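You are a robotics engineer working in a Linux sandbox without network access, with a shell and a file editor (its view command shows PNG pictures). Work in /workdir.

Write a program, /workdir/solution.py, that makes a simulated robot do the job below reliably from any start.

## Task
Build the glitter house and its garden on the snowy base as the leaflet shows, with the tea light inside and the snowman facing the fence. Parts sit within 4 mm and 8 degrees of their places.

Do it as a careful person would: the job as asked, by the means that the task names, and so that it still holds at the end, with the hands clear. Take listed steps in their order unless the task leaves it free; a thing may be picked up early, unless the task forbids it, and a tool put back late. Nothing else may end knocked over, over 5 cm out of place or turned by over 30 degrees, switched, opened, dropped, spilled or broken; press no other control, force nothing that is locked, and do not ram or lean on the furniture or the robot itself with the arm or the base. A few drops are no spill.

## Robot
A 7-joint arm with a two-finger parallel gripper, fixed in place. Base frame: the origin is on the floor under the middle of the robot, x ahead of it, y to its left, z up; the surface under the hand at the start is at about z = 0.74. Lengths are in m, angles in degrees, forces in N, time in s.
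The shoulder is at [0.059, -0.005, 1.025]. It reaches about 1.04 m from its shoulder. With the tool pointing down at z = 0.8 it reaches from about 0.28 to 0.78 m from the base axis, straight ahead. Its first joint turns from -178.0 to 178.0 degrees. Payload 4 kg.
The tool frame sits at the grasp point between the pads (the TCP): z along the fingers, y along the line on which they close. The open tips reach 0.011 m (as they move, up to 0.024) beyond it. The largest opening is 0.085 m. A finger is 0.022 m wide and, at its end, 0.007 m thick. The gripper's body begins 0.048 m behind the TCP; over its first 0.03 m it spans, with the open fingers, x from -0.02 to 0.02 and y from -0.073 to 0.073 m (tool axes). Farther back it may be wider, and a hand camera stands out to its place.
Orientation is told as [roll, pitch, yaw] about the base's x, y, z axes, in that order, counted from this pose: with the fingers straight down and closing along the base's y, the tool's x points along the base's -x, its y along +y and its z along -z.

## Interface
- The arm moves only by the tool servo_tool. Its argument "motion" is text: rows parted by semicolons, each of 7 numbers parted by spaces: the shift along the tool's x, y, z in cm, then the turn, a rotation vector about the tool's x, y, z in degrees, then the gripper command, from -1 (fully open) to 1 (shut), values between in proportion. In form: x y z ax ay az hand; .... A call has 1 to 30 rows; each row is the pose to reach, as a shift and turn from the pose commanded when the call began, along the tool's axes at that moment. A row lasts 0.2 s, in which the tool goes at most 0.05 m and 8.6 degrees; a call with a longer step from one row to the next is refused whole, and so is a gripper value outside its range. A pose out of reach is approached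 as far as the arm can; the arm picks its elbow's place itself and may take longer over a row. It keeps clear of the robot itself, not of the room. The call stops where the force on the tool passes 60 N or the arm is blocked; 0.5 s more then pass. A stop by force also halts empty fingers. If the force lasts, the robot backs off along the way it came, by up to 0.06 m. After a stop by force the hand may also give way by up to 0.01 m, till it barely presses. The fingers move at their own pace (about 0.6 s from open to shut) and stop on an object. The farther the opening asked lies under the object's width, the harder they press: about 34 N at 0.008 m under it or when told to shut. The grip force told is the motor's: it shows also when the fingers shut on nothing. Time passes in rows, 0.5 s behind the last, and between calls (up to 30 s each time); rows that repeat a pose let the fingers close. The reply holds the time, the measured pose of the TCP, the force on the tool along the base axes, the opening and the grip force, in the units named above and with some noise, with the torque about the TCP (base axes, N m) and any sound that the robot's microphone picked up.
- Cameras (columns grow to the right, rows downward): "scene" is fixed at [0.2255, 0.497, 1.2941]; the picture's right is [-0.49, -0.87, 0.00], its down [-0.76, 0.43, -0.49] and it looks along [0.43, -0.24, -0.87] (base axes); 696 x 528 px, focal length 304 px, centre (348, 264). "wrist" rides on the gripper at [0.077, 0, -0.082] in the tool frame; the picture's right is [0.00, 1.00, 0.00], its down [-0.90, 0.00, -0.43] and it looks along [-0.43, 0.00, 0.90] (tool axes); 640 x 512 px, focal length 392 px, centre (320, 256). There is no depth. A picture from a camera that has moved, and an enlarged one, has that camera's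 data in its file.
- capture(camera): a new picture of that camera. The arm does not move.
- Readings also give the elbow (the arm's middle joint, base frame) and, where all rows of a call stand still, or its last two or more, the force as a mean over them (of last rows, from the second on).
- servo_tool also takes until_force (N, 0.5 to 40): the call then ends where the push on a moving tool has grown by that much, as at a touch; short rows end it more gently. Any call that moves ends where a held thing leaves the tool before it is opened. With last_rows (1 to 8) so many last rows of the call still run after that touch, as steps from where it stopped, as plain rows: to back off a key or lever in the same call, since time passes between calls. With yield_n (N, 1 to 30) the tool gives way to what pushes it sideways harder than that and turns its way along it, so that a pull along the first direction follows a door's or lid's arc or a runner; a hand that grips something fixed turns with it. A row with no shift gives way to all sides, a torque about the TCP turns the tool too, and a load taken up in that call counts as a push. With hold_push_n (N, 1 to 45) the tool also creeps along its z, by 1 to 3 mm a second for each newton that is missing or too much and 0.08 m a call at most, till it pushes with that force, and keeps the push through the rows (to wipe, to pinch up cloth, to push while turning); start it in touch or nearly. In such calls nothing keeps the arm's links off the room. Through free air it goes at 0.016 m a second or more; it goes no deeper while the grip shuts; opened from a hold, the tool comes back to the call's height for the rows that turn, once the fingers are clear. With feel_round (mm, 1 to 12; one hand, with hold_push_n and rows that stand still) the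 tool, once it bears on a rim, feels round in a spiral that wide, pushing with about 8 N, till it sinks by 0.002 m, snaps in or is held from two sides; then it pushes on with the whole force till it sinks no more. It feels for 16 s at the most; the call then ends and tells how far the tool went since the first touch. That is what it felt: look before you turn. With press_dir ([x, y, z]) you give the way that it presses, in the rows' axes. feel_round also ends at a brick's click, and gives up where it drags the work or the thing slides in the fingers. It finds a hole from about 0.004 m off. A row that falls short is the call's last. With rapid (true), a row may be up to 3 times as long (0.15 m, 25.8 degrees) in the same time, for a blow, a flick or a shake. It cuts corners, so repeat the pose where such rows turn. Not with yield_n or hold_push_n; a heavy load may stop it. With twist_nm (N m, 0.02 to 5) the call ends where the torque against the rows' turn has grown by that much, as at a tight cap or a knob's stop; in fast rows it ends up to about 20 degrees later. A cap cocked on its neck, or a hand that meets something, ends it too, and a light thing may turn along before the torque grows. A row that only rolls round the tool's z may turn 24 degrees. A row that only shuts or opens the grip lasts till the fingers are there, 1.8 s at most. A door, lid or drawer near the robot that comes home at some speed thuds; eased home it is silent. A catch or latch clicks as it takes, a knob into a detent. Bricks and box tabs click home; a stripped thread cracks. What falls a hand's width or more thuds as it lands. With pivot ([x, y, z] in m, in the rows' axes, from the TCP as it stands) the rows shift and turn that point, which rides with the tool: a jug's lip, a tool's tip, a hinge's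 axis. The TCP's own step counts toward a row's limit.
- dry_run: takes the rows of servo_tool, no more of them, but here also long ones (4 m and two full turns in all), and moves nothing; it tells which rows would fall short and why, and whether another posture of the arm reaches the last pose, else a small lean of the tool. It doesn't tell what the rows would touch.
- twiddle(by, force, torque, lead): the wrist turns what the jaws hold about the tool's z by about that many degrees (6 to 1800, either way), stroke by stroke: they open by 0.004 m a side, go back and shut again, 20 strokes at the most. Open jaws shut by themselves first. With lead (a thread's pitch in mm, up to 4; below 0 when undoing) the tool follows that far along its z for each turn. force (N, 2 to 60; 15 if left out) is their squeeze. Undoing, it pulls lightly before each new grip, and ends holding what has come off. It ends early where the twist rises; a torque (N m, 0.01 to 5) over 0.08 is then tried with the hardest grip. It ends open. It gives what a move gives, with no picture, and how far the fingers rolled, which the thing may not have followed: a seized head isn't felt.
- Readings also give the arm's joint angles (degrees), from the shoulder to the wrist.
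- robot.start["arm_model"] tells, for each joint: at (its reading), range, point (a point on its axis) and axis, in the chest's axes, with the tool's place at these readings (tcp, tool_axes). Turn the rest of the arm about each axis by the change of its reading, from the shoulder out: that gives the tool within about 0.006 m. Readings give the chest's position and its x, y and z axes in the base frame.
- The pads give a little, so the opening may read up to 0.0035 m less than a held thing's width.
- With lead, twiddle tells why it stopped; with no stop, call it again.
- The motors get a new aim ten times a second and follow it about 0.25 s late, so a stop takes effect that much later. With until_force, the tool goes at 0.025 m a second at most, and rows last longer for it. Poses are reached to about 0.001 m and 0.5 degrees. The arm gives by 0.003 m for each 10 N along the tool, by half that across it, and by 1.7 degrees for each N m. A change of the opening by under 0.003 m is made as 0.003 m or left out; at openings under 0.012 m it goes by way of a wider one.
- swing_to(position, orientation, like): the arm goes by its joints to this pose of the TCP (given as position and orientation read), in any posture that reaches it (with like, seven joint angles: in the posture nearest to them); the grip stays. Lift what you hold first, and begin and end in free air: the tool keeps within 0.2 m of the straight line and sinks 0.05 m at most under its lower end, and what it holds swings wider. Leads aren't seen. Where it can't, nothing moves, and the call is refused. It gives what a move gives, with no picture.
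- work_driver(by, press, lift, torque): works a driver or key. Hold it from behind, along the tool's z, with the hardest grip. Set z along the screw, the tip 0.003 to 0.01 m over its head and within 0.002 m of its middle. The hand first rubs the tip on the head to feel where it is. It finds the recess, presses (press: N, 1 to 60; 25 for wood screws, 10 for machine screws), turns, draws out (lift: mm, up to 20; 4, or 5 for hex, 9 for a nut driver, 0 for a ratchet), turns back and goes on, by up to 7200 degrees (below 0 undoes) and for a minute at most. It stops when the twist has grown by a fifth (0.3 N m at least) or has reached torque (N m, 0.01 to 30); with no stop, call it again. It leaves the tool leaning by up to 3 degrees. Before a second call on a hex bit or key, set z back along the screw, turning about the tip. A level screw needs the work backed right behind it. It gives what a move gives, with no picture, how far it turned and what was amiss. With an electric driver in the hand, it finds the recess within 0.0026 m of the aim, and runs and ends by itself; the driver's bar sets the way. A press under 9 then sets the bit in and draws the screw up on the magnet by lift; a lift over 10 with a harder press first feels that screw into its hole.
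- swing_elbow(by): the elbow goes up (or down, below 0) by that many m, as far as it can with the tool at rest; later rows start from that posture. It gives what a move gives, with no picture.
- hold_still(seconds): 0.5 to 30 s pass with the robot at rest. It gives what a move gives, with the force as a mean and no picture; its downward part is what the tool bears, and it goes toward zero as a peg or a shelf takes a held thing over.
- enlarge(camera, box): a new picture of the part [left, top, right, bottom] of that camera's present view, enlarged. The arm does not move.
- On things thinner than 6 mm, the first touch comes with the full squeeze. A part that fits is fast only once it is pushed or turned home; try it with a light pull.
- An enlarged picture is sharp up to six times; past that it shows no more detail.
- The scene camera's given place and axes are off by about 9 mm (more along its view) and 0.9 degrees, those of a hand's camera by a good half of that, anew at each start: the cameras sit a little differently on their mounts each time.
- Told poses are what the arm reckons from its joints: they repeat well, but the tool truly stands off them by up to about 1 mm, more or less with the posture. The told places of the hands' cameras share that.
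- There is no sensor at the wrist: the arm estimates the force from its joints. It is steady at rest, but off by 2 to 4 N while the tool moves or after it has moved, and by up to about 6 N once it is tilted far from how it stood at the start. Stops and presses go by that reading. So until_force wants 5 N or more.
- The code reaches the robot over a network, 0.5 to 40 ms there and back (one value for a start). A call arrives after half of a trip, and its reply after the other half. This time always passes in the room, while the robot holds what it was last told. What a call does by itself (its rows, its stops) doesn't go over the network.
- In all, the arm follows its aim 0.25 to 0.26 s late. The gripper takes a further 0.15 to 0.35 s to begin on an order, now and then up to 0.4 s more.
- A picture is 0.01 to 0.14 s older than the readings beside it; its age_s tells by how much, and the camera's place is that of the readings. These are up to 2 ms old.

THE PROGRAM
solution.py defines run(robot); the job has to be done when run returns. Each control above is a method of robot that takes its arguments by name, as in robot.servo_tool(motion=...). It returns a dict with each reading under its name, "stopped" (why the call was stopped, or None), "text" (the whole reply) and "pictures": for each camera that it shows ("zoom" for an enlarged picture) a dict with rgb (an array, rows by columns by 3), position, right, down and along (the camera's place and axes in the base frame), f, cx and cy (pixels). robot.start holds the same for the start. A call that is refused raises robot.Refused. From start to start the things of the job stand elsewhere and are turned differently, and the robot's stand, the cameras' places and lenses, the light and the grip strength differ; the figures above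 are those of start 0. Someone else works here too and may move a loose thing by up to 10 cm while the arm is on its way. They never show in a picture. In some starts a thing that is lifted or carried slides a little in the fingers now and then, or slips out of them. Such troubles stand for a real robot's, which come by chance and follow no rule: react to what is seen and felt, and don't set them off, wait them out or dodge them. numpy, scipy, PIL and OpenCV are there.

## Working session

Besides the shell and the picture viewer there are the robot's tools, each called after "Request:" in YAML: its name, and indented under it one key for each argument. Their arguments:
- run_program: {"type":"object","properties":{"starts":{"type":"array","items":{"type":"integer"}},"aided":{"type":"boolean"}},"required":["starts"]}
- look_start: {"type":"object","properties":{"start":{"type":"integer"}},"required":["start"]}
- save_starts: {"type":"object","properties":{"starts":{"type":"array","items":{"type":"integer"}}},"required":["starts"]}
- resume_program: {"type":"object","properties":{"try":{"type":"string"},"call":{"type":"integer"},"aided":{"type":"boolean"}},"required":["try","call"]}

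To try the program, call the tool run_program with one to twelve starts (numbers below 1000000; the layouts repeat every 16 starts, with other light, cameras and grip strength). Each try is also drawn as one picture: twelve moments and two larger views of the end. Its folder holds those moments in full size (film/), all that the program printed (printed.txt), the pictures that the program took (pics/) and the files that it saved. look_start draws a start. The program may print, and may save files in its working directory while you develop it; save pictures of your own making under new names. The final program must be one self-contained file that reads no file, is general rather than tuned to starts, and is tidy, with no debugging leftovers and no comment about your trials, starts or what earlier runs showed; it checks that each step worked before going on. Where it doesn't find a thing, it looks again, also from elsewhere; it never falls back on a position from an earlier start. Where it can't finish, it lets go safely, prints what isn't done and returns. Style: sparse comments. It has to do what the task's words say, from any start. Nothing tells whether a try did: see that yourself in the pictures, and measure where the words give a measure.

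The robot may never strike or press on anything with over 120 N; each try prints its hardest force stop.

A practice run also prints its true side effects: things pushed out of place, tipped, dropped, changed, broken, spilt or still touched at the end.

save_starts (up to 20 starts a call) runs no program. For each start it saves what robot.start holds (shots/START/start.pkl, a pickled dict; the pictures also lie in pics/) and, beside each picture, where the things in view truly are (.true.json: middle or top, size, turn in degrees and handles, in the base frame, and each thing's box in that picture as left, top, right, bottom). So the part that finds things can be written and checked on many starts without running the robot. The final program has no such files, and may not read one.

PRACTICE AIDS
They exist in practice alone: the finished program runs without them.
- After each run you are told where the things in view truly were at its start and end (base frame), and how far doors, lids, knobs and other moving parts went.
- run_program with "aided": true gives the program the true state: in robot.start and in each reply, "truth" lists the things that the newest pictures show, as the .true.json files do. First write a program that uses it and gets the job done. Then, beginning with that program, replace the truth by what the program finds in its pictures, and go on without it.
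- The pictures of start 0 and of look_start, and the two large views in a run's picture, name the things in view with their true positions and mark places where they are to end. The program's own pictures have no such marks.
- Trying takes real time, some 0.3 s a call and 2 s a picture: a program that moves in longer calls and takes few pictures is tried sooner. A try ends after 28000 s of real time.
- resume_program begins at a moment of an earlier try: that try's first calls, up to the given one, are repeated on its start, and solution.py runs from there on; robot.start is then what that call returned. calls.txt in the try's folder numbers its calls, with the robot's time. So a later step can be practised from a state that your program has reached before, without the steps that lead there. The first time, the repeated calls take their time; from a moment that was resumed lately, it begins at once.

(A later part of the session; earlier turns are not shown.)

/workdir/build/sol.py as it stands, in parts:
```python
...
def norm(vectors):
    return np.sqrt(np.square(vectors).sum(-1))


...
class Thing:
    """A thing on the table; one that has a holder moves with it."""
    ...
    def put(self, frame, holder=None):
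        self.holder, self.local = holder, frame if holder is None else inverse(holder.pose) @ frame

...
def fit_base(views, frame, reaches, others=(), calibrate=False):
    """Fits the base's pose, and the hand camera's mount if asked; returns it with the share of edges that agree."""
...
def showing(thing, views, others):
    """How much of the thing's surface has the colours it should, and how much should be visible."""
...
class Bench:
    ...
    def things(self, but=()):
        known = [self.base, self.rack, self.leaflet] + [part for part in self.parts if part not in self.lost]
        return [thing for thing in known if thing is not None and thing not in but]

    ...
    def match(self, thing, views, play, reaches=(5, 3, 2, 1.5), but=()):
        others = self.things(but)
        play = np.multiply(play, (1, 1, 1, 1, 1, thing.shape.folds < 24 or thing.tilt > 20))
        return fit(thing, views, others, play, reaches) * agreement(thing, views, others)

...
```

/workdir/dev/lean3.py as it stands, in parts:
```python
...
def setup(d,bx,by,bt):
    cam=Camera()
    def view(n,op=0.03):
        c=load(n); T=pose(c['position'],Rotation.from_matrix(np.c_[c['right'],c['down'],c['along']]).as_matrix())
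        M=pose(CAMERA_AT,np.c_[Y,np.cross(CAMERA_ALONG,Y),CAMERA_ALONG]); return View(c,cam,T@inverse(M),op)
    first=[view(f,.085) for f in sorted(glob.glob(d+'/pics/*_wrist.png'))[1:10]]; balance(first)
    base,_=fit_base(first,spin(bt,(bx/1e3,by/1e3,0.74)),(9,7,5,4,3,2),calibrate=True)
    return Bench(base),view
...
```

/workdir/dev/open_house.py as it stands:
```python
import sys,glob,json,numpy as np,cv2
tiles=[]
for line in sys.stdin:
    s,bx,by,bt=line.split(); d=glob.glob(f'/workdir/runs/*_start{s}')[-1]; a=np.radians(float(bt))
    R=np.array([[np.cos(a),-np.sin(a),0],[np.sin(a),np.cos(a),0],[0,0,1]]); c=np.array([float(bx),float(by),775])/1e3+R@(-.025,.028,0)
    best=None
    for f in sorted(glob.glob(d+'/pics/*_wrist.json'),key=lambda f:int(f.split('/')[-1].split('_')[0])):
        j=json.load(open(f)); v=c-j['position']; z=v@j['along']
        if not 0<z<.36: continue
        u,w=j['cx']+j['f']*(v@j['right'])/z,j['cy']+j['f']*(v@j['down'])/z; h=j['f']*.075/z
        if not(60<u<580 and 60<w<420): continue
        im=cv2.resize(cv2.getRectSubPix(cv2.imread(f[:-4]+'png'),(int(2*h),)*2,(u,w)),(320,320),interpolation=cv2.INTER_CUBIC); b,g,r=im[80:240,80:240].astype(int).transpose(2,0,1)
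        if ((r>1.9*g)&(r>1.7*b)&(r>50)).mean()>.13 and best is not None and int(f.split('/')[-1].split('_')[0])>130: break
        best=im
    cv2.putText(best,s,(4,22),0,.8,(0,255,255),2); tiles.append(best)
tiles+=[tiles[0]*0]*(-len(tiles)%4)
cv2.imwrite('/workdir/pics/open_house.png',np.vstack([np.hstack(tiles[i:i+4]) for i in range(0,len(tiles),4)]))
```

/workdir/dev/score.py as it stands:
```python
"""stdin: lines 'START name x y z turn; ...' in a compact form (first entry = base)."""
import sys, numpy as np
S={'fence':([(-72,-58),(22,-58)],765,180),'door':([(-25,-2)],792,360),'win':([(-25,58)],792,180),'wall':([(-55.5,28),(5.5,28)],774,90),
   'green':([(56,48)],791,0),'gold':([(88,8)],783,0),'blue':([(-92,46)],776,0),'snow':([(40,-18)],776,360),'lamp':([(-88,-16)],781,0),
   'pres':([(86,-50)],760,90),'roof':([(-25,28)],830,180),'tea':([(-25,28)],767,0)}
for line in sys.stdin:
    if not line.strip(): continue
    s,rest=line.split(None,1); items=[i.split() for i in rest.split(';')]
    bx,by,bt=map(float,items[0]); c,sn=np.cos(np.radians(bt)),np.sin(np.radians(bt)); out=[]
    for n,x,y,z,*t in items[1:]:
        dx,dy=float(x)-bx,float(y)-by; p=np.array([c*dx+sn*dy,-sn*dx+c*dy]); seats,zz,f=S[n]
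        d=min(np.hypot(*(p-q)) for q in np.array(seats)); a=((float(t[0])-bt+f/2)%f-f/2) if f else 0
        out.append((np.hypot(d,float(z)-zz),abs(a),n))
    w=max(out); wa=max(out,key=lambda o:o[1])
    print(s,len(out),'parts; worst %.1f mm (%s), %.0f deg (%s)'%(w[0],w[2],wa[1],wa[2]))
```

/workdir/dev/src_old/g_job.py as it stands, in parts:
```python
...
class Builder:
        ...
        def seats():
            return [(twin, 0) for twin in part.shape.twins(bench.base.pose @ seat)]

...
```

```bash
cd /workdir && python3 dev/score.py <<'E'
338 473 418 140; fence 493 476 765 140; fence 565 416 765 -40; wall 451 400 774 -130; green 399 416 791; gold 400 467 783; blue 514 324 776; snow 454 457 776 139; lamp 551 373 781; pres 439 511 760 50; roof 475 381 830 -40
341 479 466 -44; fence 455 409 765 -44; fence 387 474 765 -44; wall 459 525 774 -134; door 460 481 792 -44; green 553 461 791; gold 548 410 783; blue 445 563 776; snow 496 425 776 -46; lamp 405 515 781; pres 507 370 760 136; roof 481 503 830 136
343 434 452 -30; fence 425 391 765 -30; fence 343 438 765 -30; wall 401 505 774 -120; door 412 463 793 -31; green 507 465 791; gold 515 415 783; blue 378 539 776; snow 460 416 776 -32; lamp 350 483 781; pres 483 366 760 60; roof 427 489 830 149
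345 585 162 -2; fence 604 103 765 177; fence 510 107 765 178; door 560 161 792 -3; green 643 208 791; gold 673 166 783; blue 495 212 776; snow 624 143 776 -4; lamp 496 149 781; pres 669 108 760 -2; roof 561 191 830 177
346 332 511 -43; fence 308 454 765 -44; fence 239 518 765 137; wall 355 527 774 -133; door 312 526 792 -43; green 406 507 791; gold 402 456 783; blue 297 608 776; snow 349 470 776 -44; lamp 258 560 781; pres 360 415 760 137; roof 333 549 830 137
351 561 477 -38; fence 543 417 765 -38; fence 469 475 765 -38; door 540 491 792 -38; green 635 480 791; gold 635 428 783; blue 517 570 776; snow 581 438 776 -40; lamp 482 518 781; pres 598 384 760 142; roof 559 514 830 142
E
cat > /tmp/bases.txt <<'E'
336 492 458 -41
337 406 318 -136
338 473 418 140
339 518 397 -43
341 479 466 -44
343 434 452 -30
345 585 162 -2
346 332 511 -43
347 505 472 -29
349 420 423 -47
350 414 372 -45
351 561 477 -38
E
sed -i "s#d=glob.glob(f'/workdir/runs/\*_start{s}')\[-1\]#d=sorted(glob.glob(f'/workdir/runs/*_start{s}'))[0]#" dev/open_house.py; python3 dev/open_house.py < /tmp/bases.txt
cat > dev/lean4.py <<'E'
from lean3 import *
for line in sys.stdin:
    s,*b3=line.split(); d=sorted(glob.glob(f'/workdir/runs/*_start{s}'))[0]; b,view=setup(d,*map(float,b3))
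    for p in b.parts: p.put(b.seats[p][0].pose,b.base); b.lost.discard(p)
    fs=sorted(glob.glob(d+'/pics/*_wrist.png')); out={1:[],4:[]}
    for f in fs[-45:]:
        v=view(f,.085 if f in fs[-3:] else .03); fr,sh=fit_base([v],b.base.pose,(4,3,2,2),b.things([b.base]))
        if sh<.45: continue
        b.base.put(fr)
        for k in out:
            p=b.parts[k]; t=Thing(p.name,p.shape,p.pose)
            if showing(t,[v],b.things([p]))[1]<55: continue
            if b.match(t,[v],(2,2,.5,3,3,.7),(8,6,4,3,2,2),but=[p])>.55:
                out[k].append('%s:%.1f'%(f[-13:-10],norm(t.middle-p.middle)*1e3))
    print(s,'last',fs[-1][-13:-10],'window',out[1][-3:],'door',out[4][-3:],flush=True)
E
cd dev && python3 lean4.py < /tmp/bases.txt
```

```text
338 10 parts; worst 1.5 mm (gold), 1 deg (snow)
341 11 parts; worst 1.0 mm (door), 2 deg (snow)
343 11 parts; worst 1.5 mm (wall), 2 deg (snow)
345 10 parts; worst 1.1 mm (fence), 2 deg (snow)
346 11 parts; worst 1.4 mm (lamp), 1 deg (fence)
351 10 parts; worst 1.2 mm (gold), 2 deg (snow)
336 last 420 window ['281:0.2'] door ['404:0.6', '407:0.7', '420:0.8']
337 last 417 window ['302:0.9', '334:1.0', '338:0.5'] door ['400:0.7', '403:0.5', '405:0.9']
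338 last 419 window [] door ['405:0.7', '408:0.7', '410:1.1']
339 last 498 window [] door ['484:0.8', '487:0.9', '498:0.8']
341 last 416 window [] door ['398:0.7', '401:0.8', '404:0.7']
343 last 418 window ['275:0.6'] door ['404:1.3', '407:1.3', '418:1.1']
345 last 418 window ['278:0.7', '356:0.6'] door ['380:0.9', '394:0.8', '410:1.0']
346 last 415 window ['273:0.9'] door ['399:1.3', '402:1.2', '415:1.4']
347 last 411 window ['267:0.5'] door ['393:0.5', '397:0.8', '400:0.6']
349 last 439 window ['301:1.0'] door ['420:3.7', '427:3.8', '439:3.6']
350 last 412 window ['277:0.2'] door ['397:0.7', '400:0.7', '412:0.5']
351 last 449 window [] door ['324:0.6', '449:0.8']
```

View /workdir/pics/open_house.png

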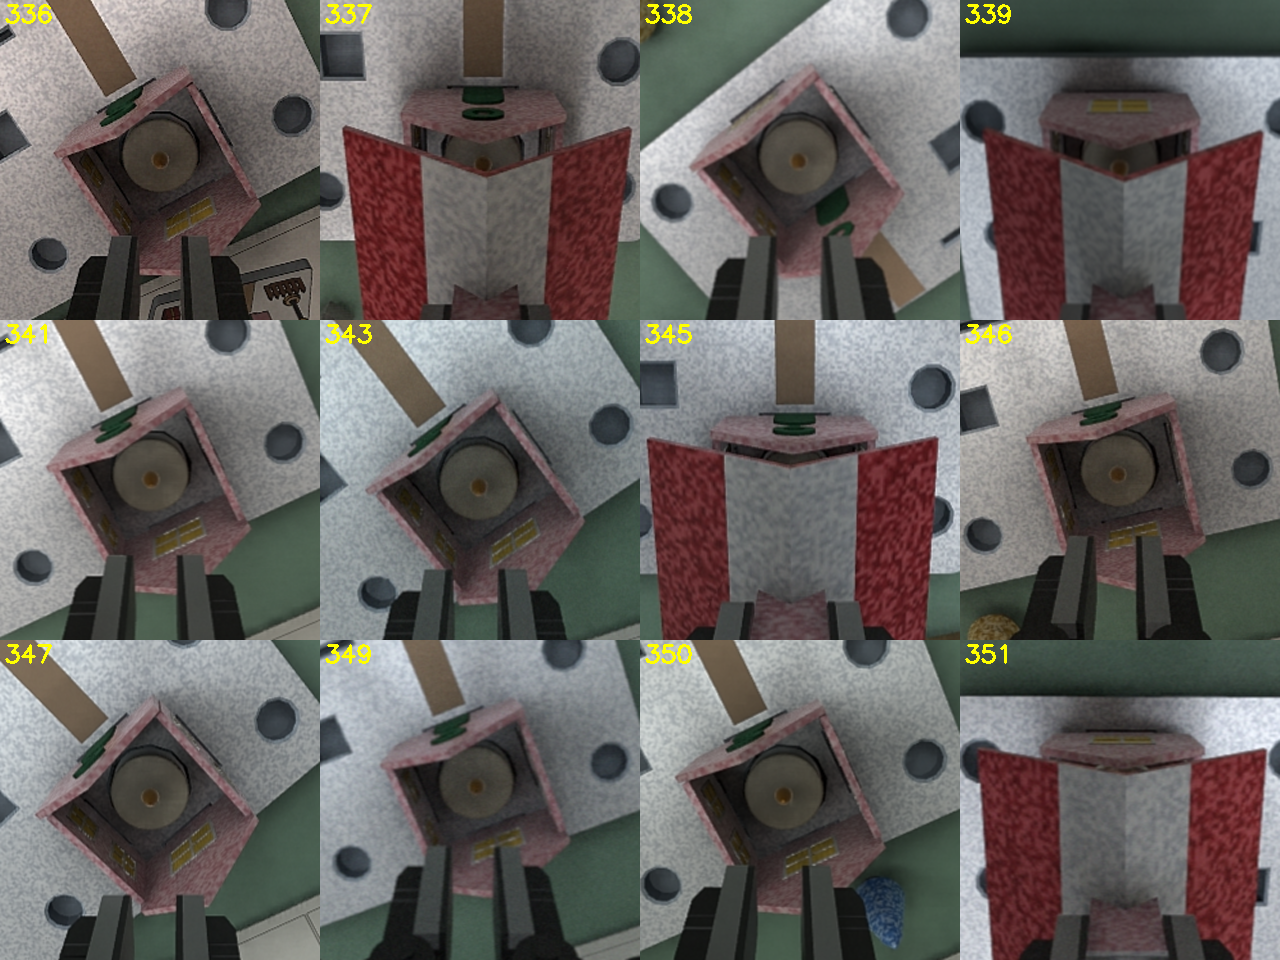

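```bash
cd /workdir && sed "s/if ((r>1.9\*g)&(r>1.7\*b)&(r>50)).mean()>.13/if ((r>1.9*g)\&(r>1.7*b)\&(r>50)).mean()>.02/" dev/open_house.py > dev/open_house2.py && grep -E '^(337|339|345|351) ' /tmp/bases.txt | python3 dev/open_house2.py; cmp solution.py dev/final_4.py && cmp solution.py runs/041_start351/solution.py && awk 'length>120' solution.py | wc -l; grep -nE "open\(|pickle|truth|import (os|time|json)|imwrite|print\(" solution.py; grep -n '#' solution.py | cut -c1-150
```

```text
0
2146:                print(f'{part.name}: {failure}')
2163:        print(f'Stopped: {failure}')
2165:        print('Nothing is built.')
2170:    print('Not in place: ' + ', '.join(undone) if undone else 'The house and its garden are built.')
22:BOARD = 18 * MM  # height of the base and of the rack
23:DEPTH = 11 * MM  # of sockets and slots
30:# ---------------------------------------------------------------- poses
92:# ---------------------------------------------------------------- the kit, in mm
211:        for tilt in tilts:  # tilted pads meet the cone where it is wider
313:# The leaflet's steps: part, socket (x, y, turn) on the base, and the side from which to come in.
422:# ---------------------------------------------------------------- the arm and its hand
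645:# ---------------------------------------------------------------- pictures
737:# ---------------------------------------------------------------- the base
826:# ---------------------------------------------------------------- matching models to pictures
829:# Log of red over green, of blue over green and of brightness, with the table at TABLE_RGB; then the spreads.
1084:# ---------------------------------------------------------------- what stands where
1133:    GOOD = 0.42  # least product of fitting borders and fitting colours
1395:# ---------------------------------------------------------------- choosing grips and ways
1565:# ---------------------------------------------------------------- the job
1567:# Where to try a part that does not go in: mm along the pads, and degrees about the vertical.
1570:SWEEP = (40, 15, -10, -35, -60)  # degrees round the robot, from the base
1571:SOFT_SQUEEZE = 3.4 * MM  # how far under a tree's width the fingers close
1581:    # ---- looking
1751:    # ---- moving
1822:    # ---- picking
1889:        growth = (tip_reach(hold.opening) - tip_reach(hold.grip.width)) * tool[2, 2]  # shut fingers are longer
1927:    # ---- placing
1942:        if part.shape.panel and self.hold.grip.width < 5 * MM:  # edge-on, neither shows
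```

View /workdir/pics/open_house.png

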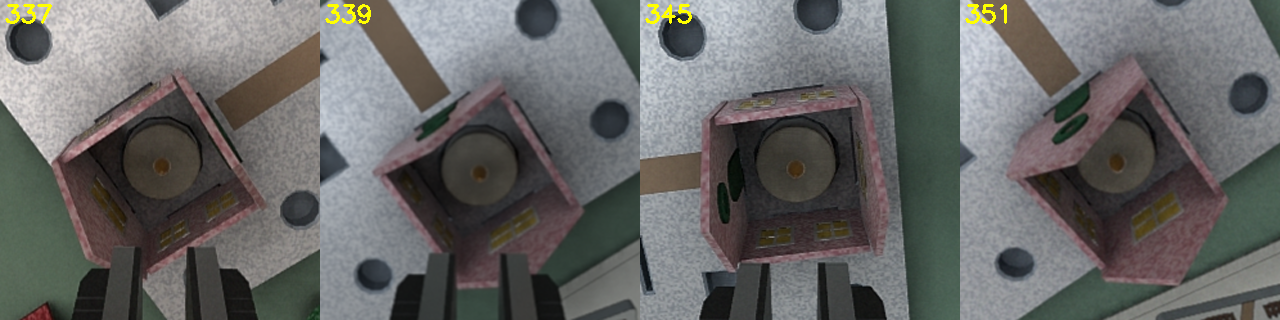

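View /workdir/runs/041_start351/film.png

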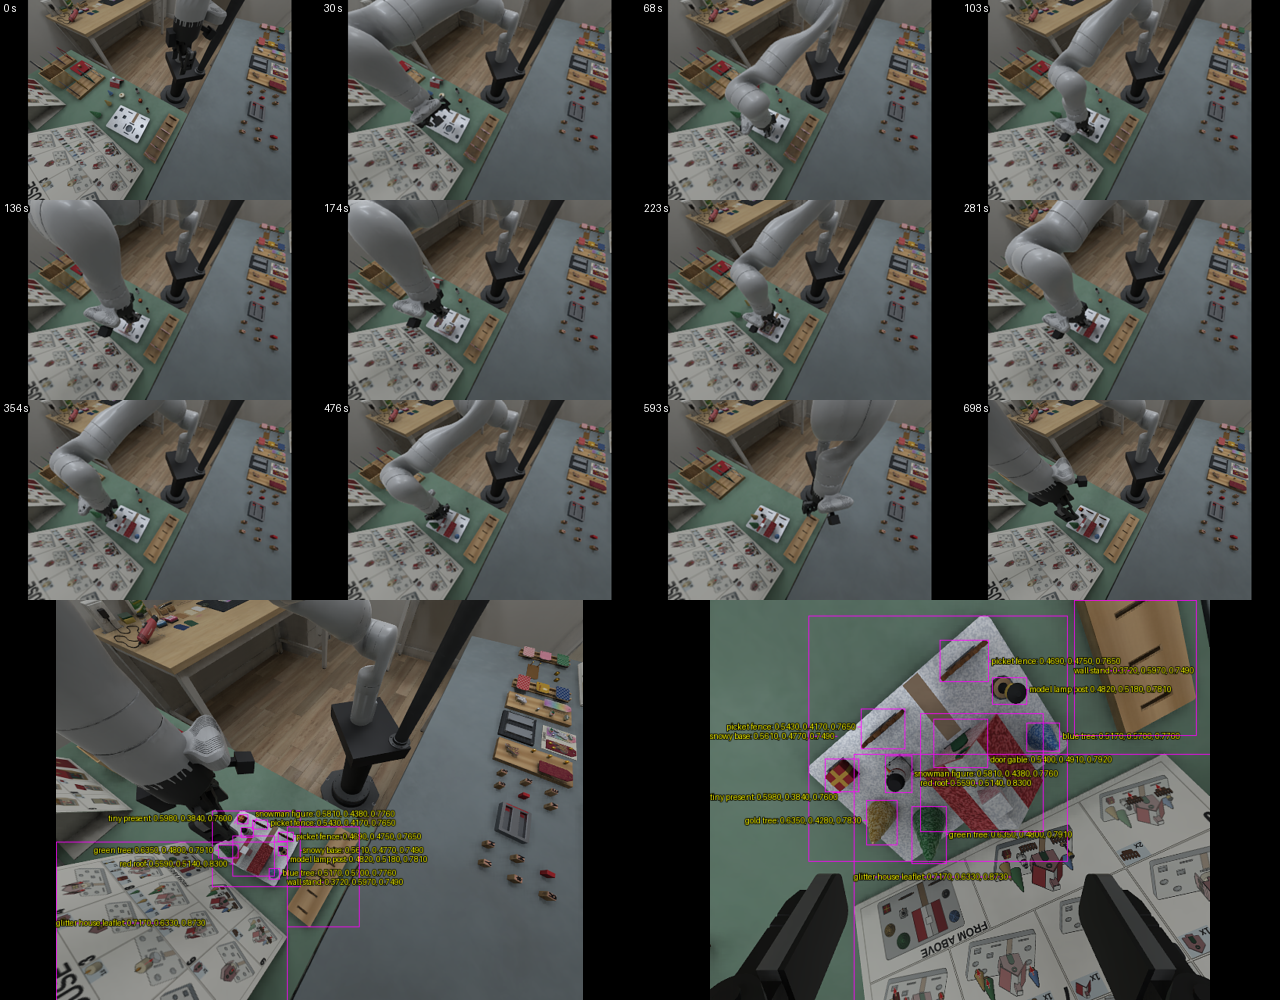

